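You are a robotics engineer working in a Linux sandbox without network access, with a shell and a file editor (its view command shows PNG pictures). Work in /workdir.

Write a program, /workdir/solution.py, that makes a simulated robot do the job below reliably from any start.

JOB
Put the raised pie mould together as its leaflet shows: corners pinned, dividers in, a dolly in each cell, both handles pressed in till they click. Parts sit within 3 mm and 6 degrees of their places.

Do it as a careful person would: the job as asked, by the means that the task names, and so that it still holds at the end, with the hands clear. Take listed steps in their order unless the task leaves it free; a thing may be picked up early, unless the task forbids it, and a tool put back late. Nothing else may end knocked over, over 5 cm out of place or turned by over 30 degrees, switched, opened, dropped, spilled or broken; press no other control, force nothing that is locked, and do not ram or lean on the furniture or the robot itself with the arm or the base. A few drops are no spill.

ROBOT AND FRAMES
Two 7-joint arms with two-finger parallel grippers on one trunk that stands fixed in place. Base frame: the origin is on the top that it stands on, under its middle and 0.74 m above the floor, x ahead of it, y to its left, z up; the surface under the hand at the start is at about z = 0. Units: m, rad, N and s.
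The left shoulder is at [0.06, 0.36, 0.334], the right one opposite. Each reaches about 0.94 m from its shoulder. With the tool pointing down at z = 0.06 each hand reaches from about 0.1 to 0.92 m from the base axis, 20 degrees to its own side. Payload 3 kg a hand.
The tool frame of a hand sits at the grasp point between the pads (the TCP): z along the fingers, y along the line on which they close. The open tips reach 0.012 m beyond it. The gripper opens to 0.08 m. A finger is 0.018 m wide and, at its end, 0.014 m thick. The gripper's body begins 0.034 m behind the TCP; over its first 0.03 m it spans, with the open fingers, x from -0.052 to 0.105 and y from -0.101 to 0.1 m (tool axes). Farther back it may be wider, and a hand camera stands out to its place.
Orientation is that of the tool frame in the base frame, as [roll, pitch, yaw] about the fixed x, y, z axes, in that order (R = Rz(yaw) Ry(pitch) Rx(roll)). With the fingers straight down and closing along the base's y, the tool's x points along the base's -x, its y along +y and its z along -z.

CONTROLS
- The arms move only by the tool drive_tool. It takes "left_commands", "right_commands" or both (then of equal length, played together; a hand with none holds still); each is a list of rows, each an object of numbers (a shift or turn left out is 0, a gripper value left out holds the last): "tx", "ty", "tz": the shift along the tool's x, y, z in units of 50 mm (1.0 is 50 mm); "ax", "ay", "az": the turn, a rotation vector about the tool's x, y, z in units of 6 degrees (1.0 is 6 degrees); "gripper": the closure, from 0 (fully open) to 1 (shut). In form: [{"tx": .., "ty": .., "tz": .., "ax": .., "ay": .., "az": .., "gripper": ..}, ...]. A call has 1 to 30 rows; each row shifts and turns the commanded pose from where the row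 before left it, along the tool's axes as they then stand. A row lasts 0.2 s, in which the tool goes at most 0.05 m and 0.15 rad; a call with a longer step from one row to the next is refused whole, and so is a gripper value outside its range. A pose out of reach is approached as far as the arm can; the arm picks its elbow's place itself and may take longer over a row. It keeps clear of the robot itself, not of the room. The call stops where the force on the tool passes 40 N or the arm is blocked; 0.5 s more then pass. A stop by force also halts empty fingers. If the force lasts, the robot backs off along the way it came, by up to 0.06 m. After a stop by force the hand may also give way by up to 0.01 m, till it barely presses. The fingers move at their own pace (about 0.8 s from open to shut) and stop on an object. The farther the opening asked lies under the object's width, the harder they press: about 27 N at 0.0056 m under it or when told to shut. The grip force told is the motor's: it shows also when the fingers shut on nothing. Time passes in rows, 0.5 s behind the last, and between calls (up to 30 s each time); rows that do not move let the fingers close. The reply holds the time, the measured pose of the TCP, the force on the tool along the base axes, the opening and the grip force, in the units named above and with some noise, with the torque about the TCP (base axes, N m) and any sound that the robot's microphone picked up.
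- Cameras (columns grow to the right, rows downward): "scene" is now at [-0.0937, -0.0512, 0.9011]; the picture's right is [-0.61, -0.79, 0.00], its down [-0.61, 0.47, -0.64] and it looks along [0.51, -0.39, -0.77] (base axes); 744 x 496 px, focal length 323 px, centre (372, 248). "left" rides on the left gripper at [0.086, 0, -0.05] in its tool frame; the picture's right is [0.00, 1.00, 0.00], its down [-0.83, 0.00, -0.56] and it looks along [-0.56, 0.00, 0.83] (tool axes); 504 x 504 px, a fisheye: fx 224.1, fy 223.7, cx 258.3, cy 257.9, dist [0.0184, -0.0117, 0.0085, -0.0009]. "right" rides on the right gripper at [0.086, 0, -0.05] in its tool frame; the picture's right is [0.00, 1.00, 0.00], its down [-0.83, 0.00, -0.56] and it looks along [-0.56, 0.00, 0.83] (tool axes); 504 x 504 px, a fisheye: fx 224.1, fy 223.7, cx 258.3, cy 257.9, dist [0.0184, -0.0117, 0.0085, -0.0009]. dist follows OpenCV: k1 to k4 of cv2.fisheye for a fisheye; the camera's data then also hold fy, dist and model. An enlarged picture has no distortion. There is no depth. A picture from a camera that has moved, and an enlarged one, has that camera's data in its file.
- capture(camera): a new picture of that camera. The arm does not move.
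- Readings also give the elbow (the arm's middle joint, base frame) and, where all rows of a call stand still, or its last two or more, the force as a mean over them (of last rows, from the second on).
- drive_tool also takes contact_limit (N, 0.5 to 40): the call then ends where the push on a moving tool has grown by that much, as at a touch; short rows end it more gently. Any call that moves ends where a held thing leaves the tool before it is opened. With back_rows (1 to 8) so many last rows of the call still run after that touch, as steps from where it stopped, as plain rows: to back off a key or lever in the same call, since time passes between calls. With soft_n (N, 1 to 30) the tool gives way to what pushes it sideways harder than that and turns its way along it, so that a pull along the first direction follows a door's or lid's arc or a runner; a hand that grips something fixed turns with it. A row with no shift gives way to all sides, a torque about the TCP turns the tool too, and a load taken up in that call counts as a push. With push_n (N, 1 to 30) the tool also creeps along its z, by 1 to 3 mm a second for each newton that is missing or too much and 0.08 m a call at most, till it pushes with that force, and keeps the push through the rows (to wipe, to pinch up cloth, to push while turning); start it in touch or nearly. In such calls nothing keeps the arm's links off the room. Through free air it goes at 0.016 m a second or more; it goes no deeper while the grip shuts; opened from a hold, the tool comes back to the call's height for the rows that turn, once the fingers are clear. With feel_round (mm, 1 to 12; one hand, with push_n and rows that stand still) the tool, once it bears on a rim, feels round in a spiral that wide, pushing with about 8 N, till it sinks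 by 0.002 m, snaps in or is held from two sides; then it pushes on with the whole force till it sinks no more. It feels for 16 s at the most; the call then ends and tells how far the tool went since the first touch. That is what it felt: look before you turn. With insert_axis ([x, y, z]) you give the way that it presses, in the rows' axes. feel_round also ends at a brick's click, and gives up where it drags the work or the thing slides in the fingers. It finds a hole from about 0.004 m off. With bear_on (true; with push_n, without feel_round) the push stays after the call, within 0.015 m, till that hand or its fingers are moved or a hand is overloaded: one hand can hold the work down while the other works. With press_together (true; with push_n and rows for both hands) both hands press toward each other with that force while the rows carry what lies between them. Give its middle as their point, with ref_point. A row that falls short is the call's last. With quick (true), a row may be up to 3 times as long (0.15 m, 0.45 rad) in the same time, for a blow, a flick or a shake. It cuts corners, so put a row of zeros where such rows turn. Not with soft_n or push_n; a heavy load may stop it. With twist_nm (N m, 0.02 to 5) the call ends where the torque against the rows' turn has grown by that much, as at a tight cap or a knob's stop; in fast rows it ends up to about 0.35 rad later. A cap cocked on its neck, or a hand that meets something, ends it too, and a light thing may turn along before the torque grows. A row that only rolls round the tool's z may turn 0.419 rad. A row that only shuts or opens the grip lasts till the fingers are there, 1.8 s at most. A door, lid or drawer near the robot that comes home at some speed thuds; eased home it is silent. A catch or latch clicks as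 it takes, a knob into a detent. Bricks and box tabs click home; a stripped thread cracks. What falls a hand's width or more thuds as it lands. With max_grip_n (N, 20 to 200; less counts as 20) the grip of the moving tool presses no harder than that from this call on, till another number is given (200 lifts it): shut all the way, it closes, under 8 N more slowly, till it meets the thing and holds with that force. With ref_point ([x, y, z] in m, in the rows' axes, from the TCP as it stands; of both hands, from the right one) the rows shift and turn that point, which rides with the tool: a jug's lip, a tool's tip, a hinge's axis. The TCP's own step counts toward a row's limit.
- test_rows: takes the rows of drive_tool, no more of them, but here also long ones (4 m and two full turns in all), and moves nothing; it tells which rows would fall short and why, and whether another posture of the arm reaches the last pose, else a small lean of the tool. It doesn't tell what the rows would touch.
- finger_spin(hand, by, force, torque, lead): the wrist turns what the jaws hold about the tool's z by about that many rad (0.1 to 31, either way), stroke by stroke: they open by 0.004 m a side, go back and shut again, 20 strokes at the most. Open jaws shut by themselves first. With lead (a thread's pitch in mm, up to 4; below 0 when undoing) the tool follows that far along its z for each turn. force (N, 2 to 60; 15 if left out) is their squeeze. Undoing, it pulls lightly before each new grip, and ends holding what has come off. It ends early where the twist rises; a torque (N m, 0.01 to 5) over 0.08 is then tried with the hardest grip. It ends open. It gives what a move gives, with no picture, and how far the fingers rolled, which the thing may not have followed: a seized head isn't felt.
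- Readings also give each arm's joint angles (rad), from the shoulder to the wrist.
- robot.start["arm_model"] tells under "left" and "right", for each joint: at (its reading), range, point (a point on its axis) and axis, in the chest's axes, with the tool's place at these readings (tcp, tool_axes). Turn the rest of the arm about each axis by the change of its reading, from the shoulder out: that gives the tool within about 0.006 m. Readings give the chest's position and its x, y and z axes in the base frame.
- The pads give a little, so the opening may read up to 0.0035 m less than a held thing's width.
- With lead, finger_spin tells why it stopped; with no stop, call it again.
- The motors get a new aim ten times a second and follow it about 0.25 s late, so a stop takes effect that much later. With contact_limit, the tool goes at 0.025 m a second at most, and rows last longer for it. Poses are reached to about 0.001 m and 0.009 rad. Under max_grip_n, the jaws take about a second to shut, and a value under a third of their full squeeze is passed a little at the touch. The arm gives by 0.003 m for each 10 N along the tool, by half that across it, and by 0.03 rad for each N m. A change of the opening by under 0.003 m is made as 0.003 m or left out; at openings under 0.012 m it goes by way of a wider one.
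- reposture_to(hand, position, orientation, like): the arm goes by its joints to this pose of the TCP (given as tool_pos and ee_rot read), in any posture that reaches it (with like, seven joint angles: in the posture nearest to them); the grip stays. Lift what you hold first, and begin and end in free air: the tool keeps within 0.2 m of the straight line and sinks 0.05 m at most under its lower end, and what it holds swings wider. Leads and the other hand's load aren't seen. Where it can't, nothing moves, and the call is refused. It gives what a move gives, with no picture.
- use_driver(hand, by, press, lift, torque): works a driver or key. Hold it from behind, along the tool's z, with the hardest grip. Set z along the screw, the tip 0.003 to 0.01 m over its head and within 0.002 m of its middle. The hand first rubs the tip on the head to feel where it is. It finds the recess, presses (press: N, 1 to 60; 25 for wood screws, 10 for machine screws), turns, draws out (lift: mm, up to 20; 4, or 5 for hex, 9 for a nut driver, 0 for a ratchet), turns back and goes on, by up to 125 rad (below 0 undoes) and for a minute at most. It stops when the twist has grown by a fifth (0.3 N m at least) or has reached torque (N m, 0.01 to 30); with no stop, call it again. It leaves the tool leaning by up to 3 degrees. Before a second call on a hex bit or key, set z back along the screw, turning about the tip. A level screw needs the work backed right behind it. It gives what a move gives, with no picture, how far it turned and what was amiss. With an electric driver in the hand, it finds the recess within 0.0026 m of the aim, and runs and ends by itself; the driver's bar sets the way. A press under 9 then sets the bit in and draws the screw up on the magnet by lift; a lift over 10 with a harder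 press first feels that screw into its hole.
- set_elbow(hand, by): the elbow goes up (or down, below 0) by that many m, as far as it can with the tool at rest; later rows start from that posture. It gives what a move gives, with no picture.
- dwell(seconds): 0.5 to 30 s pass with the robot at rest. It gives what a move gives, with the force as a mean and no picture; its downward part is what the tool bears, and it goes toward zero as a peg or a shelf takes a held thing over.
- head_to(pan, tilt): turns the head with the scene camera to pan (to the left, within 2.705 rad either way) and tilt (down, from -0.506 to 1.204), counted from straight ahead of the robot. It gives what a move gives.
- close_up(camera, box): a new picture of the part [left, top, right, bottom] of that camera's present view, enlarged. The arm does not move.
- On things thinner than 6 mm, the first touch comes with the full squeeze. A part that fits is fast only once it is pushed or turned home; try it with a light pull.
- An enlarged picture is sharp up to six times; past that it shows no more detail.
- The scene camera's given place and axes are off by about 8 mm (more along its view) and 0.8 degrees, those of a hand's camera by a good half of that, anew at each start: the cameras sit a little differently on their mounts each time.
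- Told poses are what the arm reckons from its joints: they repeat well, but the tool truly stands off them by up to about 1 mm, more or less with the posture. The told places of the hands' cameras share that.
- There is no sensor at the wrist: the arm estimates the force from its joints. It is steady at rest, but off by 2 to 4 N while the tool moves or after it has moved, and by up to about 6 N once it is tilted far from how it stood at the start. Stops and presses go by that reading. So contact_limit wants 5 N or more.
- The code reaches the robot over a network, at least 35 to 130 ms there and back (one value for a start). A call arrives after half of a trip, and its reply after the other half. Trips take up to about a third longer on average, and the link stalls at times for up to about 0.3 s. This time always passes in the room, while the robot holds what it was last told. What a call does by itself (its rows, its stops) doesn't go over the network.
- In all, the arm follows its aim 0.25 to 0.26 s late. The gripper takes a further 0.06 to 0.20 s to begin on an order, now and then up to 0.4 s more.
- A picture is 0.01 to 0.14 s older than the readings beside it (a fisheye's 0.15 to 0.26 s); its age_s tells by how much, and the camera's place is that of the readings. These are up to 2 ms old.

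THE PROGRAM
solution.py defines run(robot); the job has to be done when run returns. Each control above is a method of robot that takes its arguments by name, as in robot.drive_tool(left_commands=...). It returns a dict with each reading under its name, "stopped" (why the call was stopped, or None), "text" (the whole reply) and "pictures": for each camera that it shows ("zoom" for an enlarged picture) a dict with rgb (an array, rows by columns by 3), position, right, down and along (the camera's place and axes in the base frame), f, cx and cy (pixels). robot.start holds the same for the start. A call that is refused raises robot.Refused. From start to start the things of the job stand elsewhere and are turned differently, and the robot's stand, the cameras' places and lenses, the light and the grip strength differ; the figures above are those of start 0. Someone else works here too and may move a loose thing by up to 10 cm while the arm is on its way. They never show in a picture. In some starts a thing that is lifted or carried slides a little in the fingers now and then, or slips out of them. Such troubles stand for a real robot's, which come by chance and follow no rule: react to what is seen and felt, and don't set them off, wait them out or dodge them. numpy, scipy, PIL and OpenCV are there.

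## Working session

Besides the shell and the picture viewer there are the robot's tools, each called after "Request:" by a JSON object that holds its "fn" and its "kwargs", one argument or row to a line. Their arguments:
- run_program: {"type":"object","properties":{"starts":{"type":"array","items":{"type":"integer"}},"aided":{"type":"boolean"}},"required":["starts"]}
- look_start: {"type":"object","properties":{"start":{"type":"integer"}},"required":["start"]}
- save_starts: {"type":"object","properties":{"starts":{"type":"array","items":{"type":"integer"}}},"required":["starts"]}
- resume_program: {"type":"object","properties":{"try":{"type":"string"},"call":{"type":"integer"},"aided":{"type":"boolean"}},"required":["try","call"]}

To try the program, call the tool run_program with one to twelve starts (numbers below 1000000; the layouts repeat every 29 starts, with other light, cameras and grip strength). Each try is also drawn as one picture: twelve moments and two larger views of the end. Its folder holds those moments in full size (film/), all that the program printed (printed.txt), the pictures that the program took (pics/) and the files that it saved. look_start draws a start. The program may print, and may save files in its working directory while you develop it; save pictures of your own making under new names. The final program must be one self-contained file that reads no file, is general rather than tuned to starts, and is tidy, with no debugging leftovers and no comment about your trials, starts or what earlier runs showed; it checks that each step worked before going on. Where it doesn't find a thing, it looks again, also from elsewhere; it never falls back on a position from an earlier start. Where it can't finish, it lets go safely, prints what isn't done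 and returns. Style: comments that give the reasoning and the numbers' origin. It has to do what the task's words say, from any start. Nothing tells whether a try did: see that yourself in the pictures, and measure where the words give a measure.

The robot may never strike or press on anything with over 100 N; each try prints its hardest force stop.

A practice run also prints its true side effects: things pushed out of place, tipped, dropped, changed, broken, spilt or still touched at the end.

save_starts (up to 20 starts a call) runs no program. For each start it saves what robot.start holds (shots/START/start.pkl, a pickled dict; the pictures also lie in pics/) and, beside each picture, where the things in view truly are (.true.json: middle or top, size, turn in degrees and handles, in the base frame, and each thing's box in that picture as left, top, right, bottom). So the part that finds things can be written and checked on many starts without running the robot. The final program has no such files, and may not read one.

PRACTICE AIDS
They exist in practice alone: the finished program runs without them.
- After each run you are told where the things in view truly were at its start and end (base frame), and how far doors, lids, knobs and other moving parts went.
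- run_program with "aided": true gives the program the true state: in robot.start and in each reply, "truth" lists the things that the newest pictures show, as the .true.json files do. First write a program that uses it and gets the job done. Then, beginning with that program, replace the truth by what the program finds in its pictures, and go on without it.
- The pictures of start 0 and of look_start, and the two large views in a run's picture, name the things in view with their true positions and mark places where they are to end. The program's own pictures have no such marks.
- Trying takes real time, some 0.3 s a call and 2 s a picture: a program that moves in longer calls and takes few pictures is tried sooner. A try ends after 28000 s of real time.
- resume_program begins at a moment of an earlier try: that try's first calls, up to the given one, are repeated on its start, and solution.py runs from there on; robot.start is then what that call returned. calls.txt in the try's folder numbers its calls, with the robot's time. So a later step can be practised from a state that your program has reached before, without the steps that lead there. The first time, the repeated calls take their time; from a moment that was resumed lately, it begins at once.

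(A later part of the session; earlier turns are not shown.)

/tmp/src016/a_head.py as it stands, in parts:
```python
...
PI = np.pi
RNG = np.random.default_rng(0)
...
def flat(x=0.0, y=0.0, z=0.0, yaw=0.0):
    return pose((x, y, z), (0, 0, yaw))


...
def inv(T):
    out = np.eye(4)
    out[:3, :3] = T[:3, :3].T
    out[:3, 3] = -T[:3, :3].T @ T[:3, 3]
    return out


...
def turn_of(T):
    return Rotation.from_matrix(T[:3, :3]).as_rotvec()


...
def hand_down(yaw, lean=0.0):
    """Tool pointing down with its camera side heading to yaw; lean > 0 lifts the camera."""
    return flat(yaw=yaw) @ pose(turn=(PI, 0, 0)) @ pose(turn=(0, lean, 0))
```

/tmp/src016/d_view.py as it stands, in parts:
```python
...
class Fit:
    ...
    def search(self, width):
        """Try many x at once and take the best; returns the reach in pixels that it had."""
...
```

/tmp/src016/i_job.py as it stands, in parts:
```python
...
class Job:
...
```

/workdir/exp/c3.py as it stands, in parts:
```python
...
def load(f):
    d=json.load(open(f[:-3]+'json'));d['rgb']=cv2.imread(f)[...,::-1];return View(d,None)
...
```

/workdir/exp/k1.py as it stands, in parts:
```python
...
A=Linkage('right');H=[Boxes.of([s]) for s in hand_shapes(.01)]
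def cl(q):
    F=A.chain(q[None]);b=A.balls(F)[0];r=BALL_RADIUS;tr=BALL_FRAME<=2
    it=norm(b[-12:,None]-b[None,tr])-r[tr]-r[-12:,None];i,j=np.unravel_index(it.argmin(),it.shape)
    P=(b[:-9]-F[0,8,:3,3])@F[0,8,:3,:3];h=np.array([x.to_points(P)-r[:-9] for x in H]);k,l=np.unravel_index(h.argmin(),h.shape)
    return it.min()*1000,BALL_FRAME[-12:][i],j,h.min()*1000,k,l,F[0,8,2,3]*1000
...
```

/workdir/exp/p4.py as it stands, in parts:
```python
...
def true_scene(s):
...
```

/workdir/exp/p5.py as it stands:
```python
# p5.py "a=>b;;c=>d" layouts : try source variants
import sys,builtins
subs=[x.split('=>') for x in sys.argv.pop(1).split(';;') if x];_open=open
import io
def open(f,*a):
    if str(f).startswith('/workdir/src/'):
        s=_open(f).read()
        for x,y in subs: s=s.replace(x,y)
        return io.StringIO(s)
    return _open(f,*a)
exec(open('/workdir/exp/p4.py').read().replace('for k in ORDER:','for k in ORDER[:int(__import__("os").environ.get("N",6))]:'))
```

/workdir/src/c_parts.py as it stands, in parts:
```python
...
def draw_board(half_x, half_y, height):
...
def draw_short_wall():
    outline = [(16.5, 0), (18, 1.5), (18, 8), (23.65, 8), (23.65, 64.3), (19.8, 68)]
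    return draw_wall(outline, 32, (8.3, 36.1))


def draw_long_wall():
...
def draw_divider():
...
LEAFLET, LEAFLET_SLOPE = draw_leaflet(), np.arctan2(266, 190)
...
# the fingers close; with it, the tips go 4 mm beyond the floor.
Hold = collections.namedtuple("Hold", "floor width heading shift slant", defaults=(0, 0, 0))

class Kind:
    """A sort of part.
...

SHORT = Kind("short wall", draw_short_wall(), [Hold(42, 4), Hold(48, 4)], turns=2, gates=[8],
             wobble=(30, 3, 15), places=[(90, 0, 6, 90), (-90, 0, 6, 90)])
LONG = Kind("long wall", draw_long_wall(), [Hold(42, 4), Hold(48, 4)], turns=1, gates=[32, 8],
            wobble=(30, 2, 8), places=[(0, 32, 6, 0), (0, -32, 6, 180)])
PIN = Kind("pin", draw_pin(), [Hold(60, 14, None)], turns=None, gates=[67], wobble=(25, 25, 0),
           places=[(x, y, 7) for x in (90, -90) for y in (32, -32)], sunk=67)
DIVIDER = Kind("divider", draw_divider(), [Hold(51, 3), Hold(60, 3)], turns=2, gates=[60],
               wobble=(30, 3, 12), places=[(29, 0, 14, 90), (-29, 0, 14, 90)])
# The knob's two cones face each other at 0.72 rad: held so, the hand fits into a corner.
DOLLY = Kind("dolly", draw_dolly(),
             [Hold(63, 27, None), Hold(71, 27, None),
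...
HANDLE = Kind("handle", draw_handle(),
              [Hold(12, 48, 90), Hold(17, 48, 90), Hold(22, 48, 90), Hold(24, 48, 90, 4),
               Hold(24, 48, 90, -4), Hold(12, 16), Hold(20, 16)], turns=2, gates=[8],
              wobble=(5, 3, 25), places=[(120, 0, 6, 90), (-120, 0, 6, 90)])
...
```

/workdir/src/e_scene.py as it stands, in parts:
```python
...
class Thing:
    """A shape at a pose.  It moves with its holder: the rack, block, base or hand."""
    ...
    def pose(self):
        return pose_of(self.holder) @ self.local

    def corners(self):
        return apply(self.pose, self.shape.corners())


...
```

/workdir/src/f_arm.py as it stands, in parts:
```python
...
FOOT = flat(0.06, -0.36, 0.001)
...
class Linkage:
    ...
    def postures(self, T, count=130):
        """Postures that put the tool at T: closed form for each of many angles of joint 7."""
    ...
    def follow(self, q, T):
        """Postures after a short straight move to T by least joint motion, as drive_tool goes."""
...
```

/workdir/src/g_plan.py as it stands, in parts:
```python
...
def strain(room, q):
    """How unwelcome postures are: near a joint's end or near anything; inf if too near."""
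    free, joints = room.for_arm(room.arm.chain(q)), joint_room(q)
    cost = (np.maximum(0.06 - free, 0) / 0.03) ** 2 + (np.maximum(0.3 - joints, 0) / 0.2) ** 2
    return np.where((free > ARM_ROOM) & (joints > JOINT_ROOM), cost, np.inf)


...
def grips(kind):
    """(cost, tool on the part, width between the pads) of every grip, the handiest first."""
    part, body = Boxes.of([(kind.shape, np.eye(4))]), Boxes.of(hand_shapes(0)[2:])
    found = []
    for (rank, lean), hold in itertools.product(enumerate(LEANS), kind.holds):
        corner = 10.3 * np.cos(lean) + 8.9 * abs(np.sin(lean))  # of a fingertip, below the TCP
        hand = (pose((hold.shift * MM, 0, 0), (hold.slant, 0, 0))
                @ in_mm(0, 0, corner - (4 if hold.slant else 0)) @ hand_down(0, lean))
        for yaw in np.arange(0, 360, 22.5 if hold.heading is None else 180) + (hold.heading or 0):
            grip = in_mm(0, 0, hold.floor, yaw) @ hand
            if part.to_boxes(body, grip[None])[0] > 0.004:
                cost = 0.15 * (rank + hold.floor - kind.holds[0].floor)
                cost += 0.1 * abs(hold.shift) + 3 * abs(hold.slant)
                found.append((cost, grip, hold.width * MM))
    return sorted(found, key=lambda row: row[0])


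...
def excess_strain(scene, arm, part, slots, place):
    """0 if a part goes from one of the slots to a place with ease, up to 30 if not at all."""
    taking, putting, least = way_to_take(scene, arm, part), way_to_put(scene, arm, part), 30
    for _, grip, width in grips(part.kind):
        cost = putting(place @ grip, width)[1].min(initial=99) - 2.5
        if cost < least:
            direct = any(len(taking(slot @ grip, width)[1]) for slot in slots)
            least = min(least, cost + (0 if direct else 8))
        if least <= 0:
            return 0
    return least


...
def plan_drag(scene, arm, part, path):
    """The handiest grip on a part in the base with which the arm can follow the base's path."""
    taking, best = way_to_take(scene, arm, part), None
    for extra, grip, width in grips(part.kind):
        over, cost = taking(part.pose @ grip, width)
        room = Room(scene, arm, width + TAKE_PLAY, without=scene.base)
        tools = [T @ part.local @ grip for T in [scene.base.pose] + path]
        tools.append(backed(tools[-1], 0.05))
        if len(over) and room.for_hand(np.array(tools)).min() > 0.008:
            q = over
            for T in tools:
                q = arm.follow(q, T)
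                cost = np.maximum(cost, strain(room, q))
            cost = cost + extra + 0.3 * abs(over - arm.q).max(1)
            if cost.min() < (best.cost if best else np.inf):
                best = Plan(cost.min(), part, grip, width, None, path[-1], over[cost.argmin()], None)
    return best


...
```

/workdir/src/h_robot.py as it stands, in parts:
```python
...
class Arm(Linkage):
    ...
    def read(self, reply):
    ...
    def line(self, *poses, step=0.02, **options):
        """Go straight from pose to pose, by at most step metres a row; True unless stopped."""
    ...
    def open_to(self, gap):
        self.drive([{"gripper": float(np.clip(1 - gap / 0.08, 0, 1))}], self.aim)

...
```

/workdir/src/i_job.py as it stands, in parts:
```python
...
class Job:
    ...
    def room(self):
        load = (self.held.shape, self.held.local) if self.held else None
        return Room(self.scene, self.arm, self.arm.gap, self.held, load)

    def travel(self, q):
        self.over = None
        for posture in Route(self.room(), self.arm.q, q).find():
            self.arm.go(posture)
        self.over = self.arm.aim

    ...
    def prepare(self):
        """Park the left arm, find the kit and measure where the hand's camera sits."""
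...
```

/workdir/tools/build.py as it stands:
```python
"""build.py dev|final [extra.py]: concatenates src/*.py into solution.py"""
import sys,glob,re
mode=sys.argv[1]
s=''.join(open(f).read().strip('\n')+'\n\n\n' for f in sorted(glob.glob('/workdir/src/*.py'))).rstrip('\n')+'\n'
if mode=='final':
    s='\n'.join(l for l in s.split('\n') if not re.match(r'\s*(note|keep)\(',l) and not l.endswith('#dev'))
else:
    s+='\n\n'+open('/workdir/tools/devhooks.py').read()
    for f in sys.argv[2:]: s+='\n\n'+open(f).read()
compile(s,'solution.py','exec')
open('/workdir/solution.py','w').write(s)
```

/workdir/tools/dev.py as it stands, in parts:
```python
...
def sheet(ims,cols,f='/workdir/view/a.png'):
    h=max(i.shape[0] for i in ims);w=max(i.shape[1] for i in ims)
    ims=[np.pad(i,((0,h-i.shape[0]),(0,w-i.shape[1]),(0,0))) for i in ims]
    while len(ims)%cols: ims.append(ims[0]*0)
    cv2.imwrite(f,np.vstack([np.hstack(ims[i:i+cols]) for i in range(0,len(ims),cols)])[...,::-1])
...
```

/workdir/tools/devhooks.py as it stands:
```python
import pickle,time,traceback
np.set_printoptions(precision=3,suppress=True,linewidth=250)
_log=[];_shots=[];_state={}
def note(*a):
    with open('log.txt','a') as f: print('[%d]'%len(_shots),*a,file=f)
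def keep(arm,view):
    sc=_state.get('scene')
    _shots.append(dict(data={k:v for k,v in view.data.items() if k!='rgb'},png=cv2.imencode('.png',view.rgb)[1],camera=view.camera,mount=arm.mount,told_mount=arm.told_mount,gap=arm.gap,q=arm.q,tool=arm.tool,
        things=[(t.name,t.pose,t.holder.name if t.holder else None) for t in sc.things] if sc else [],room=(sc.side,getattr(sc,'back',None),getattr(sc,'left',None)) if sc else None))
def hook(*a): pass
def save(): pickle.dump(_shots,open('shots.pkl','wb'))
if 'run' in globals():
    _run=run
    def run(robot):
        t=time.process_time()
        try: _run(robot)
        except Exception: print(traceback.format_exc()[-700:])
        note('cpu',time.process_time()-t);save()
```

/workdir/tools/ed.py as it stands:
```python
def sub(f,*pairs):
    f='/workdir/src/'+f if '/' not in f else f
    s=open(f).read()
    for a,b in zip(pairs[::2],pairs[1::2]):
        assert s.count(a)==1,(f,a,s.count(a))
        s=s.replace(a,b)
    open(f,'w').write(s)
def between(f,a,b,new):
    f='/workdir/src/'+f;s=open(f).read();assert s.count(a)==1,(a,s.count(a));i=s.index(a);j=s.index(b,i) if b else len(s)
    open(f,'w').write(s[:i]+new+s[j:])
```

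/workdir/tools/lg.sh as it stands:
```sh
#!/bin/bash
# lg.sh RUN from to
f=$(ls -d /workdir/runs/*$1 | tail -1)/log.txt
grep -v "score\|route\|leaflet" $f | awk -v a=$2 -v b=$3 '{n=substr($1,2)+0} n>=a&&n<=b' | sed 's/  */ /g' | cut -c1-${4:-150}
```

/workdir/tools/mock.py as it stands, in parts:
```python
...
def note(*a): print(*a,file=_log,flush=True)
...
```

```bash
cd /workdir && export OMP_NUM_THREADS=1 && cat exp/k1.py exp/k2.py | cut -c1-260; grep -h "STOP\|fell short" runs/01[56]_start{67,48,38}/log.txt 2>/dev/null | cut -c1-220 | head -12; sed -n 1,60p exp/lib.py | cut -c1-200
```

```text
exec(open('/workdir/tools/dev.py').read())
note=lambda *a:None
A=Linkage('right');H=[Boxes.of([s]) for s in hand_shapes(.01)]
def cl(q):
    F=A.chain(q[None]);b=A.balls(F)[0];r=BALL_RADIUS;tr=BALL_FRAME<=2
    it=norm(b[-12:,None]-b[None,tr])-r[tr]-r[-12:,None];i,j=np.unravel_index(it.argmin(),it.shape)
    P=(b[:-9]-F[0,8,:3,3])@F[0,8,:3,:3];h=np.array([x.to_points(P)-r[:-9] for x in H]);k,l=np.unravel_index(h.argmin(),h.shape)
    return it.min()*1000,BALL_FRAME[-12:][i],j,h.min()*1000,k,l,F[0,8,2,3]*1000
rows=[]
for f in sorted(glob.glob('/workdir/runs/01[0-9]_*/shots.pkl')):
    for n,s in enumerate(pickle.load(open(f,'rb'))):
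        c=cl(s['q'])
        if min(c[0],c[3])<36: rows.append((min(c[0],c[3]),f.split('/')[-2],n,np.round(c).astype(int),s['q'].round(2)))
for r in sorted(rows,key=lambda r:r[0]): print(*r[1:])
print(np.round(cl(np.array([-0.655,0.106,0.074,2.815,-2.64,-0.358,-2.541]))),np.round(cl(np.array([-2.03,-0.403,2.56,2.815,2.537,-0.44,-3.445]))))
for r,ii in(('016_start67',(17,18,22)),('016_start48',(19,24))):
    for i in ii: s=shots(r)[i];print(r,i,np.round(cl(s['q'])),s['q'])
exec(open('/workdir/tools/dev.py').read())
note=lambda *a:None
A=Linkage('right');A.other=Linkage('left');A.other.q=REST
for f in sorted(glob.glob('/workdir/runs/%s_*/shots.pkl'%sys.argv[1])):
    S=pickle.load(open(f,'rb'));out=[]
    for n,s in enumerate(S):
        if n<6 or len(s['things'])<10: continue
        sc=sscene(s);R=Room(sc,A,s['gap']);b=A.balls(A.chain(s['q']));r=BALL_RADIUS
        a=(R.large.to_points(b)-r);c=R.small.to_points(b)-r;a[BALL_FRAME==0]=1;c[BALL_FRAME<=2]=1
        if min(a.min(),c.min())<.022: out.append('%d:%s%d(b%d)'%(n,'L' if a.min()<c.min() else 's',min(a.min(),c.min())*1000,np.minimum(a,c).argmin()))
    print(f.split('/')[-2],*out)
[19] TROUBLE the arm fell short
[23] TROUBLE the arm fell short
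[27] TROUBLE the arm fell short
[35] TROUBLE the arm fell short
[20] TROUBLE the arm fell short
[25] TROUBLE the arm fell short
[35] TROUBLE the arm fell short
[40] TROUBLE the arm fell short
[45] TROUBLE the arm fell short
[50] TROUBLE the arm fell short
import numpy as np, pickle, cv2, time
from scipy.spatial.transform import Rotation as Rot
np.set_printoptions(precision=4,suppress=True,linewidth=200)
def down(yaw):
    "tool down; yaw = heading of tool x (camera side)"
    c,s=np.cos(yaw),np.sin(yaw)
    return np.array([[c,s,0],[s,-c,0],[0,0,-1.]])
class Bot:
    def __init__(s,robot):
        s.robot=robot; s.r=dict(robot.start); s.shots=[]
    def call(s,name,**k):
        r=getattr(s.robot,name)(**k); s.r.update(r); return r
    def pose(s,h):
        return np.array(s.r[h+'_tool_pos']),Rot.from_euler('xyz',s.r[h+'_ee_rot']).as_matrix()
    def q(s,h): return np.array(s.r[h+'_joint angles'])
    def rows(s,h,wps,step=0.04,astep=0.14):
        p,R=s.pose(h); out=[]
        for p1,R1 in wps:
            p1=np.array(p1,float); R1=R if R1 is None else R1
            w=Rot.from_matrix(R.T@R1).as_rotvec(); d=p1-p
            n=max(1,int(np.ceil(max(np.linalg.norm(d)/step,np.linalg.norm(w)/astep))))
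            for i in range(n):
                t=R.T@d/n/0.05; a=w/n/np.radians(6)
                out.append(dict(zip(('tx','ty','tz','ax','ay','az'),map(float,[*t,*a]))))
                R=R@Rot.from_rotvec(w/n).as_matrix()
            p=p1
        return out
    def drive(s,h,rows,**k):
        for i in range(0,len(rows),30):
            r=s.call('drive_tool',**{h+'_commands':rows[i:i+30]},**k)
            if r['stopped']: print('STOP',r['stopped']); break
        return r
    def move(s,h,p,R=None,step=0.04,still=1,**k):
        return s.drive(h,s.rows(h,[(p,R)],step)+[{'tx':0}]*still,**k)
    def grip(s,h,gap,**k):
        return s.drive(h,[{'gripper':float(np.clip(1-gap/0.08,0,1))}],**k)
    def cam(s,h):
        p,R=s.pose(h)
        return p+R@np.array([0.086,0,-0.05]), R@np.array([[0,-.8272,-.562],[1,0,0],[0,-.562,.8272]])
    def zoom(s,h,pts,tag='',m=6):
        c,C=s.cam(h); P=(np.array(pts)-c)@C; pic=s.robot.start['pictures'][h]
        r=np.hypot(P[:,0],P[:,1]); th=np.arctan2(r,P[:,2])
        u=pic['cx']+pic['f']*th*P[:,0]/r; v=pic['cy']+pic['f']*th*P[:,1]/r
        box=[int(max(0,u.min()-m)),int(max(0,v.min()-m)),int(min(504,u.max()+m)),int(min(504,v.max()+m))]
        return s.zoombox(h,box,tag)
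    def zoombox(s,h,box,tag=''):
        r=s.call('close_up',camera=h,box=box); pic=dict(r['pictures']['zoom'])
        pic.update(tag=tag,hand=h,box=box,read={k:v for k,v in s.r.items() if k not in('pictures','text','arm_model')}); s.shots.append(pic); return pic
    def cap(s,h,tag=''):
        r=s.call('capture',camera=h); pic=dict(r['pictures'][h])
        pic.update(tag=tag,hand=h,box=None,keys=list(r),read={k:v for k,v in s.r.items() if k not in('pictures','text','arm_model')}); s.shots.append(pic); return pic
    def save(s): pickle.dump(s.shots,open('shots.pkl','wb'))
    def show(s,h,tag=''):
        r=s.r; print(tag,'t',r['time'],r[h+'_tool_pos'],r[h+'_ee_rot'],'F',r[h+'_wrist_force'],'T',r[h+'_wrist_torque'],'gap',r[h+'_finger_gap'],r[h+'_grip_force'],'q',r[h+'_joint angles'])
def corners(t):
    a=np.radians(t['yaw']);u=np.array([np.cos(a),np.sin(a),0]);v=np.array([-u[1],u[0],0]);c=np.array(t['centre']);S=t['size']
    return [c+i*u*S[0]/2+j*v*S[1]/2+[0,0,k*S[2]/2] for i in(-1,1) for j in(-1,1) for k in(-1,1)]
```

```bash
cd /workdir && cat > exp/x5.py <<'E'
def run(robot):
    job=Job(robot);arm=job.arm;job.unseen=[(Thing("leaflet", LEAFLET, np.eye(4)), [])];job.prepare();out=[]
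    job.scene.things.append(Thing('x',draw_board(400,1000,90),flat(.55,0)))
    def rows(poses):
        R=[]
        for a,b in zip([arm.aim]+poses,poses):
            c=inv(a)@b;R.append(dict(zip(("tx","ty","tz","ax","ay","az"),np.r_[c[:3,3]/.05,turn_of(c)/np.radians(6)].tolist())))
        return R
    arm.open_to(.02)
    for yaw in np.arange(0,2*PI,PI/4):
        T=flat(.06+.25,-.36,.15)@hand_down(yaw,0);q=arm.postures(T);q=q[abs(q[:,4])>1.6] if len(q) else q
        if not len(q): continue
        c=strain(job.room(),q)
        if not np.isfinite(c.min()): continue
        try: job.travel(q[c.argmin()])
        except Trouble as e: note(e);continue
        for k in range(14):
            z=RNG.uniform(.03,.16);H=hand_down(yaw+RNG.uniform(-.4,.4),RNG.uniform(-.5,.5))
            P=[flat(.06+r,-.36,z)@H for r in np.r_[.25,np.linspace(.22,.108,29)]]
            r=robot.test_rows(right_commands=rows(P));out.append((arm.q,arm.aim,P,r['text']))
            if k==0: note(r['text'][:900])
    pickle.dump(out,open('probe.pkl','wb'));save()
E
python3 tools/build.py dev exp/x5.py
```

```text
(no output)
```

Request:
{"fn": "run_program", "kwargs": {
  "starts": [28],
  "aided": true
}}

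```text
start 28: the program ran to its end; ended at 33 s after 47 calls; force stops 0; side effects: none; picture: runs/017_start28/film.png
truly, at the start (base frame, m): mould base middle [0.411, -0.408, 0.007], turned -76.0 degrees; long mould wall middle [0.298, -0.136, 0.044], turned -90.0 degrees; short mould wall middle [0.237, -0.08, 0.044], turned -90.0 degrees; copper divider middle [0.177, -0.081, 0.048], turned -90.0 degrees; long mould wall middle [0.358, -0.136, 0.044], turned -90.0 degrees; short mould wall middle [0.238, -0.192, 0.044], turned -90.0 degrees; copper divider middle [0.178, -0.193, 0.048], turned -90.0 degrees; corner pin middle [0.421, -0.656, 0.048], turned -73.0 degrees; corner pin middle [0.432, -0.697, 0.048], turned -73.0 degrees; corner pin middle [0.465, -0.641, 0.048], turned -73.0 degrees; corner pin middle [0.477, -0.683, 0.048], turned -73.0 degrees; pie dolly middle [0.255, -0.687, 0.045], turned 104.0 degrees; pie dolly middle [0.249, -0.363, 0.045], turned 105.0 degrees; mould handle middle [0.372, -0.65, 0.043], turned 17.0 degrees; mould handle middle [0.396, -0.728, 0.043], turned 17.0 degrees; pie mould leaflet middle [0.625, -0.453, 0.133], turned -89.0 degrees
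truly, at the end (base frame, m): mould base middle [0.411, -0.408, 0.007], turned -76.0 degrees; long mould wall middle [0.298, -0.136, 0.044], turned -90.0 degrees; short mould wall middle [0.237, -0.08, 0.044], turned -90.0 degrees; copper divider middle [0.177, -0.081, 0.048], turned -90.0 degrees; long mould wall middle [0.358, -0.136, 0.044], turned -90.0 degrees; short mould wall middle [0.238, -0.192, 0.044], turned -90.0 degrees; copper divider middle [0.178, -0.193, 0.048], turned -90.0 degrees; corner pin middle [0.421, -0.656, 0.048], turned -73.0 degrees; corner pin middle [0.432, -0.697, 0.048], turned -73.0 degrees; corner pin middle [0.465, -0.641, 0.048], turned -73.0 degrees; corner pin middle [0.477, -0.683, 0.048], turned -73.0 degrees; pie dolly middle [0.255, -0.687, 0.045], turned 104.0 degrees; pie dolly middle [0.119, -0.562, 0.045], turned 40.0 degrees; pie dolly middle [0.249, -0.363, 0.045], turned 105.0 degrees; mould handle middle [0.372, -0.65, 0.043], turned 17.0 degrees; mould handle middle [0.396, -0.728, 0.043], turned 17.0 degrees
```

```bash
cd /workdir && tools/lg.sh 017_start28 0 100 700 | grep -v " fit " | head -20
```

```text
[3] calibrate [ -7.4 1.6 -14.6 -3. -5.2 3.7] 0.7821082856662201
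[3] calibrate [ 0.1 -0. -0. -0.2 -0.4 0.3] 0.7824891564190355
[6] side -0.778 0.54
[7] right hand would fall short: row 10, 11, 12, 13, 14, 15, 16, 17, 18, 19, 20, 21, 22, 23, 24, 25, 26, 27, 28, 29, 30 (row 10: joint 3, 4 at its end (1 is at the shoulder); short by 0.006 m and 0.0 rad; no clear posture reaches the last pose from here)
[7] off posture [ 0.036 0.071 0.008 0.018 -0.135 -0.023 0.167]
[7] right hand would fall short: row 7, 8, 9, 10, 11, 12, 13, 14, 15, 16, 17, 18, 19, 20, 21, 22, 23, 24, 25, 26, 27, 28, 29, 30 (row 7: the arm would meet the robot's body; short by 0.003 m and 0.0 rad; no clear posture reaches the last pose from here)
```

```bash
cd /workdir && export OMP_NUM_THREADS=1 && cat > exp/k4.py <<'E'
exec(open('/workdir/exp/k1.py').read().split('rows=[]')[0])
D=[]
for f in glob.glob('/workdir/runs/*/probe.pkl'):
  for q,aim,P,txt in pickle.load(open(f,'rb')):
    m=re.search(r'\(row (\d+): (.*?); short by ([\d.]+)',txt)
    if not m or 'meet' not in m[2]: print(m and m[2][:30],end='|');continue
    k=int(m[1])-1
    if k<2: continue
    T=flat(float(m[3]))@P[k];Q=q[None];c=inv(aim)@P[0]
    for X in [aim@pose(c[:3,3]*t,turn_of(c)*t) for t in np.linspace(0,1,8)]+P[:k]+[T]: Q=A.follow(Q,X)
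    D.append((T,Q[0]));print('\n',m[2][15:],np.round(cl(Q[0])).astype(int),Q[0].round(1),end='')
E
python3 exp/k4.py
```

```text
joint 3, 4 at its end (1 is at|joint 5, 6 at its end (1 is at|joint 5, 6 at its end (1 is at|
 eet the robot's body [10  7 16 62  2 16 90] [-1.2  0.1  1.3  2.9  2.8 -0.3  0.6]
 eet the robot's body [39  7 16 37  2  5 59] [-0.7  0.2  0.9  2.9  2.5 -0.2  1.1]joint 5, 6 at its end (1 is at|joint 5, 6 at its end (1 is at|the arm can't take that pose f|
 eet the robot's body [  9   7  16  45   2  16 102] [-1.3  0.2  1.3  2.8  2.9 -0.4  0.6]joint 5, 6 at its end (1 is at|joint 5, 6 at its end (1 is at|joint 3, 4 at its end (1 is at|
 eet the robot's body [ 4  7 16 49  2  5 88] [-1.1  0.1  1.2  2.9  2.8 -0.3  0.7]
 eet the robot's body [83  7 16 32  3  5 58] [-0.7  0.4  0.9  2.8  2.3 -0.4 -2.2]joint 3 at its end (1 is at th|
 eet the robot's body [  1   7  16   8   3   7 114] [-2.1  0.2  2.3  2.9  2.7 -0.3 -2.3]joint 5, 6 at its end (1 is at|joint 5, 6 at its end (1 is at|joint 5, 6 at its end (1 is at|joint 3, 5 at its end (1 is at|
 eet the robot's body [37  7 16 28  3  5 83] [-1.   0.2  1.3  2.9  2.4 -0.3 -2.5]
 eet the robot's body [ 2  7 16 17  3  3 39] [-1.4 -0.5  1.9  3.1  2.5  0.6 -2.3]
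 eet the robot's body [45  7 12 35  3  5 72] [ 0.7  0.1 -0.3  2.9  2.4 -0.1 -1.7]
 eet the robot's body [74  6 16 32  3  5 58] [-0.5  0.1  0.8  3.   2.1 -0.1 -2.1]
 eet the robot's body [ 8  7 16 41  3  5 90] [-1.4  0.1  1.6  2.9  2.5 -0.2 -2.7]
```

```bash
cd /workdir && export OMP_NUM_THREADS=1 && python3 exp/k1.py | cut -c1-70 | sed 's/  */ /g' | tail -42
```

```text
016_start42 17 [91 7 8 27 2 5 81] [-0.73 0.17 -0.14 2.8 -2.62 -
016_start42 16 [92 7 8 29 2 5 94] [-0.71 0.12 -0.16 2.8 -2.66 -
016_start48 39 [84 5 12 29 2 5 97] [-0.36 0.1 -0.38 2.83 -2.57 -
016_start40 114 [62 7 11 30 2 9 72] [ 1.18 0.09 -0.1 2.9 2.5 
016_start48 44 [92 7 8 30 2 5 97] [-0.52 0.09 -0.21 2.82 -2.6 -
016_start42 18 [93 7 8 30 2 5 94] [-0.67 0.12 -0.17 2.79 -2.7 -
016_start48 54 [ 89 7 8 30 2 5 105] [-0.74 0.04 -0.04 2.84 
016_start48 49 [92 7 8 30 2 5 97] [-0.63 0.09 -0.1 2.82 -2.6 -
016_start48 34 [ 92 7 8 31 2 5 101] [-0.71 0.08 -0. 2.82 
016_start48 19 [ 42 7 16 32 2 8 111] [-1.95 -0.42 2.4 2.84 
016_start67 34 [32 5 12 32 2 5 84] [ 0.07 0.16 -0.72 2.87 -2.31 -
016_start40 113 [60 7 11 33 2 9 59] [ 1.24 0.14 -0.16 2.89 2.48 
016_start67 32 [72 5 12 33 2 5 83] [-0.28 0.14 -0.35 2.84 -2.43 -
016_start67 33 [72 5 12 33 2 5 83] [-0.28 0.14 -0.35 2.84 -2.43 -
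016_start67 38 [88 5 12 33 2 5 95] [-0.26 0.09 -0.3 2.83 -2.56 -
016_start48 24 [ 37 7 16 33 2 16 101] [-1.56 -0.86 1.7 2.81 
015_start41 105 [44 7 16 33 3 1 57] [-2.4 0.19 0.55 2.86 -2.54 
016_start67 30 [95 7 8 34 2 5 96] [-0.53 0.1 -0.04 2.81 -2.62 -
016_start67 18 [94 7 8 34 2 5 97] [-0.5 0.09 -0.08 2.82 -2.58 -
016_start67 26 [94 7 8 34 2 5 97] [-0.58 0.09 0.02 2.82 -2.62 -
016_start67 31 [96 7 8 34 2 5 83] [-0.57 0.15 -0.03 2.81 -2.56 -
016_start40 112 [69 7 11 34 2 9 71] [ 1.16 0.1 -0.08 2.88 2.52 
016_start49 34 [ 68 7 16 34 2 16 126] [-0.26 -0.05 0.3 2.85 
016_start67 22 [91 7 15 35 2 5 97] [-0.6 0.08 0.02 2.83 -2.58 -
016_start49 44 [96 7 8 35 2 5 95] [ 0.4 0.14 0.45 2.79 2.61 -
[92. 7. 8. 30. 2. 5. 95.] [58. 7. 16. 20. 2. 5. 98.]
016_start67 17 [104. 5. 18. 94. 2. 36. 96.] [-1.511 0.054 2.
016_start67 18 [94. 7. 8. 34. 2. 5. 97.] [-0.501 0.094 -0.082 2.
016_start67 22 [91. 7. 15. 35. 2. 5. 97.] [-0.595 0.082 0.017 2.
016_start48 19 [ 42. 7. 16. 32. 2. 8. 111.] [-1.951 -0.417 2.
016_start48 24 [ 37. 7. 16. 33. 2. 16. 101.] [-1.559 -0.862 1.
```

```bash
cd /workdir && export OMP_NUM_THREADS=1 && cat > exp/p6.py <<'E'
__name__='x'
exec(open('/workdir/exp/p4.py').read())
def topmap(sc,txt):
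    im=np.full((420,520,3),255,np.uint8);px=lambda P:np.rint(np.c_[(.2-P[:,1])*500,(.74-P[:,0])*500]).astype(np.int32)
    for t in sc.things:
        cv2.polylines(im,[cv2.convexHull(px(t.corners()))],True,{'divider':(255,100,0),'dolly':(150,100,0),'base':(0,0,255)}.get(t.name,(0,0,0)))
    cv2.circle(im,px(FOOT[None,:2,3])[0].tolist(),36,(255,0,0));cv2.line(im,*px(np.array([[0,sc.side],[.7,sc.side]])).tolist(),(255,0,0));cv2.putText(im,txt,(3,14),0,.5,(0,0,0));return im
sheet([topmap(true_scene(int(s)),s) for s in sys.argv[1:]],3)
E
python3 exp/p6.py 0 19 20 8 9 21
```

```text
(no output)
```

View /workdir/view/a.png

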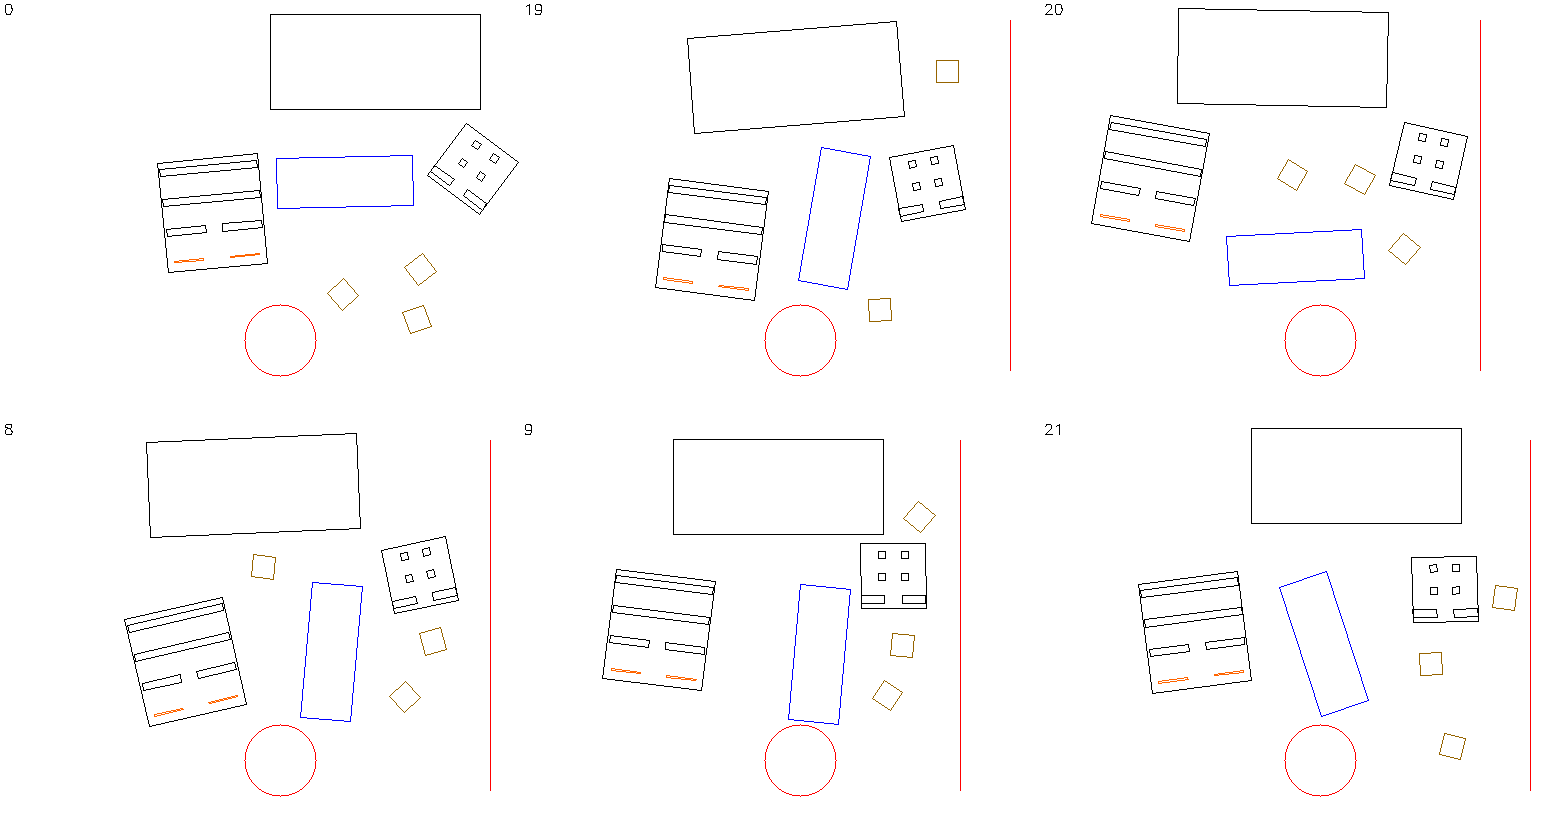

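```bash
cd /workdir && export OMP_NUM_THREADS=1 && python3 - <<'E'
exec(open('/workdir/tools/ed.py').read())
between('c_parts.py','SHORT = Kind(','PIN = Kind(','''SHORT = Kind("short wall", draw_short_wall(),
             [Hold(42, 4), Hold(48, 4), Hold(42, 47.3, 90, cost=3)], turns=2, gates=[8],
             wobble=(30, 3, 15), places=[(90, 0, 6, 90), (-90, 0, 6, 90)])
LONG = Kind("long wall", draw_long_wall(),
            [Hold(42, 4), Hold(48, 4), Hold(42, 4, 0, 45), Hold(42, 4, 0, -45)], turns=1,
            gates=[32, 8], wobble=(30, 2, 8), places=[(0, 32, 6, 0), (0, -32, 6, 180)])
''')
between('c_parts.py','DIVIDER = Kind(','# The knob','''DIVIDER = Kind("divider", draw_divider(),
               [Hold(51, 3), Hold(60, 3), Hold(40, 59, 90, cost=5)], turns=2, gates=[60],
               wobble=(30, 3, 12), places=[(29, 0, 14, 90), (-29, 0, 14, 90)])
''')
sub('c_parts.py','"floor width heading shift slant", defaults=(0, 0, 0)','"floor width heading shift slant cost", defaults=(0,) * 4')
sub('g_plan.py','cost += 0.1 * abs','cost += hold.cost + 0.1 * abs')
E
(N=4 python3 exp/p5.py "" 0 19 8 9 > /tmp/p0.txt & N=4 python3 exp/p5.py "" 20 21 13 24 > /tmp/p1.txt; wait); cat /tmp/p0.txt /tmp/p1.txt; grep -h " gap " runs/016_start81/log.txt | cut -c1-40 | tr '\n' ' '
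```

```text
 0  | 2 3 | 1 2 | 1 1 1 2 | 2 R5 2 23s
19  | 2 R4 11 | 2 T[ 45. -30.]-0.00(2) 2 | 1 1 3 3 | 2 6 52s
 8  | 2 T[75.  0.]-0.00(1) 6 | 1 3 | 1 1 3 3 | 3 R6 3 50s
 9  | 2 X | 4 T[ -90. -105.]-0.00(2) 2 | 1 1 3 3 | 1 2 41s
20  | 4 5 | 11 T[ 30. -60.]-0.00(8) 8 | 2 3 3 4 | 2 3 45s
21  | 2 T[90.  0.]0.00(1) 5 | 1 2 | 1 1 3 3 | 1 3 42s
13  | 2 9 | 2 T[ 15. -45.]0.00(1) 3 | 1 1 3 3 | 2 6 49s
24  | 4 T[-45.   0.]0.00(2) 5 | 3 T[-30.  60.]0.00(3) 3 | 1 2 2 3 | 2 6 58s
[10]    gap 0.004 [-2.5 -1.7  0.6] [15]    gap 0.004 [-1.9 -1.1  0.4] [20]    gap 0.004 [-2.9 -0.4  1.8] [25]    gap 0.004 [-2.5 -0.6  1. ] [49]    gap 0.0126 [-1.7  1.   1.8] [54]    gap 0.0128 [-3.4 -2.4  3.3] [59]    gap 0.0128 [-2.9 -1.   2.7] [64]    gap 0.0128 [-3.  -1.1  3.2] [69]    gap 0.0031 [-2.9 -0.3  2. ] [74]    gap 0.0031 [-1.3 -0.1  1.5] [79]    gap 0.0261 [-3.3  0.2  1.9] [84]    gap 0.0263 [-2.4 -1.1  3.2] [89]    gap 0.0283 [-0.1 -2.5  1.4] [93]    gap 0.0263 [-3.2 -1.5  1.7] [98]    gap 0.0473 [-3.2 -1.8  3.6] [103]    gap 0.016 [-2.5  0.   0.7] [108]    gap 0.0473 [-2.2 -1.   1.8] 
```

```bash
cd /workdir && export OMP_NUM_THREADS=1 && python3 - <<'E'
exec(open('/workdir/tools/ed.py').read())
sub('g_plan.py','''    for _, grip, width in grips(part.kind):
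        cost = putting(place @ grip, width)[1].min(initial=99) - 2.5
        if cost < least:
            direct = any(len(taking(slot @ grip, width)[1]) for slot in slots)
            least = min(least, cost + (0 if direct else 8))
        if least <= 0:
            return 0
    return least
''','''    for extra, grip, width in grips(part.kind):
        if least <= max(extra - 3.5, 0):
            break
        cost = putting(place @ grip, width)[1].min(initial=99) + max(extra, 1.5) - 4
        if cost < least:
            direct = any(len(taking(slot @ grip, width)[1]) for slot in slots)
            least = min(least, cost + (0 if direct else 8 if part.kind is HANDLE else 20))
    return max(least, 0)
''')
E
(python3 exp/p5.py "" 19 8 9 11 > /tmp/p0.txt & python3 exp/p5.py "" 20 21 13 24 > /tmp/p1.txt; wait); cat /tmp/p0.txt /tmp/p1.txt
sed -i 's/^_cal=Job.calibrate.*/Arm.calibrate=lambda s:(s.open_to(.04),setattr(s,"calibrated",True))/' tools/mock.py
```

```text
19  | 2 R4 11 | 2 T[ 45. -30.]-0.00(2) 2 | 1 1 3 3 | 2 6 | 4 3 | 4 10 66s
 8  | 2 T[90.  0.]-0.00(1) 6 | 1 3 | 1 1 3 3 | 3 R6 3 | 1 2 2 | 3 R1 10 80s
 9  | 2 T[-45.   0.]-0.00(1) 10 | 2 T[ -30. -120.]-0.00(1) 1 | 1 1 3 3 | 1 2 | 3 2 5 | 3 R2 10 94s
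11  | 1 T[75. -0.]-0.00(0) 3 | 1 1 | 1 1 3 3 | 1 2 | 2 1 4 | 4 R4 10 73s
20  | 4 5 | 11 T[ 45. -75.]-0.00(8) 5 | 2 3 3 4 | 2 2 | 2 3 5 | 3 R2 6 93s
21  | 2 T[90.  0.]0.00(1) 5 | 1 2 | 1 1 3 3 | 1 3 | 2 3 5 | 3 10 68s
13  | 2 9 | 2 T[ 15. -45.]0.00(1) 3 | 1 1 3 3 | 2 6 | 2 2 3 | 4 9 77s
24  | 4 T[-60.   0.]0.00(3) 5 | 3 T[-15.  60.]0.00(2) 3 | 1 2 2 3 | 2 6 | 5 2 8 | 4 R4 9 84s
```

```bash
cd /workdir && export OMP_NUM_THREADS=1 && (timeout 560 python3 tools/mock.py 4 2>&1 | tail -8); grep -c SLID /tmp/mock4.txt; grep "TROUBLE\|seat\|patted" /tmp/mock4.txt | cut -c1-80 | head -30
```

```text
  File "/workdir/src/i_job.py", line 431, in run
    Job(robot).assemble()
    ~~~~~~~~~~~~~~~~~~~^^
  File "/workdir/src/i_job.py", line 424, in assemble
    part = self.persist(lambda: self.move_part(kind))
  File "/workdir/src/i_job.py", line 397, in persist
    raise Trouble(trouble)
Trouble: the pin does not sit in its place
0
   seat [ 0.003  0.001 -0.291] [0. 0. 0.]
   seat [ 0.001 -0.001 -0.351] [0. 0. 0.]
   seat [-0.006  0.001 -0.409] [0. 0. 0.]
   seat [-0.004  0.006 -0.561] [0. 0. 0.]
   patted -0.005000000001158064 [0. 0. 0.]
TROUBLE the pin does not sit in its place
   patted -0.005000000007569186 [0. 0. 0.]
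TROUBLE the pin does not sit in its place
   patted -0.005000000002327351 [0. 0. 0.]
TROUBLE the pin does not sit in its place
TROUBLE the pin is not to be seen
   patted -0.005000000001722252 [0. 0. 0.]
```

```bash
cd /workdir && python3 tools/build.py dev
rm -rf runs/00[89]_* runs/01[0-4]_*
```

```text
(no output)
```

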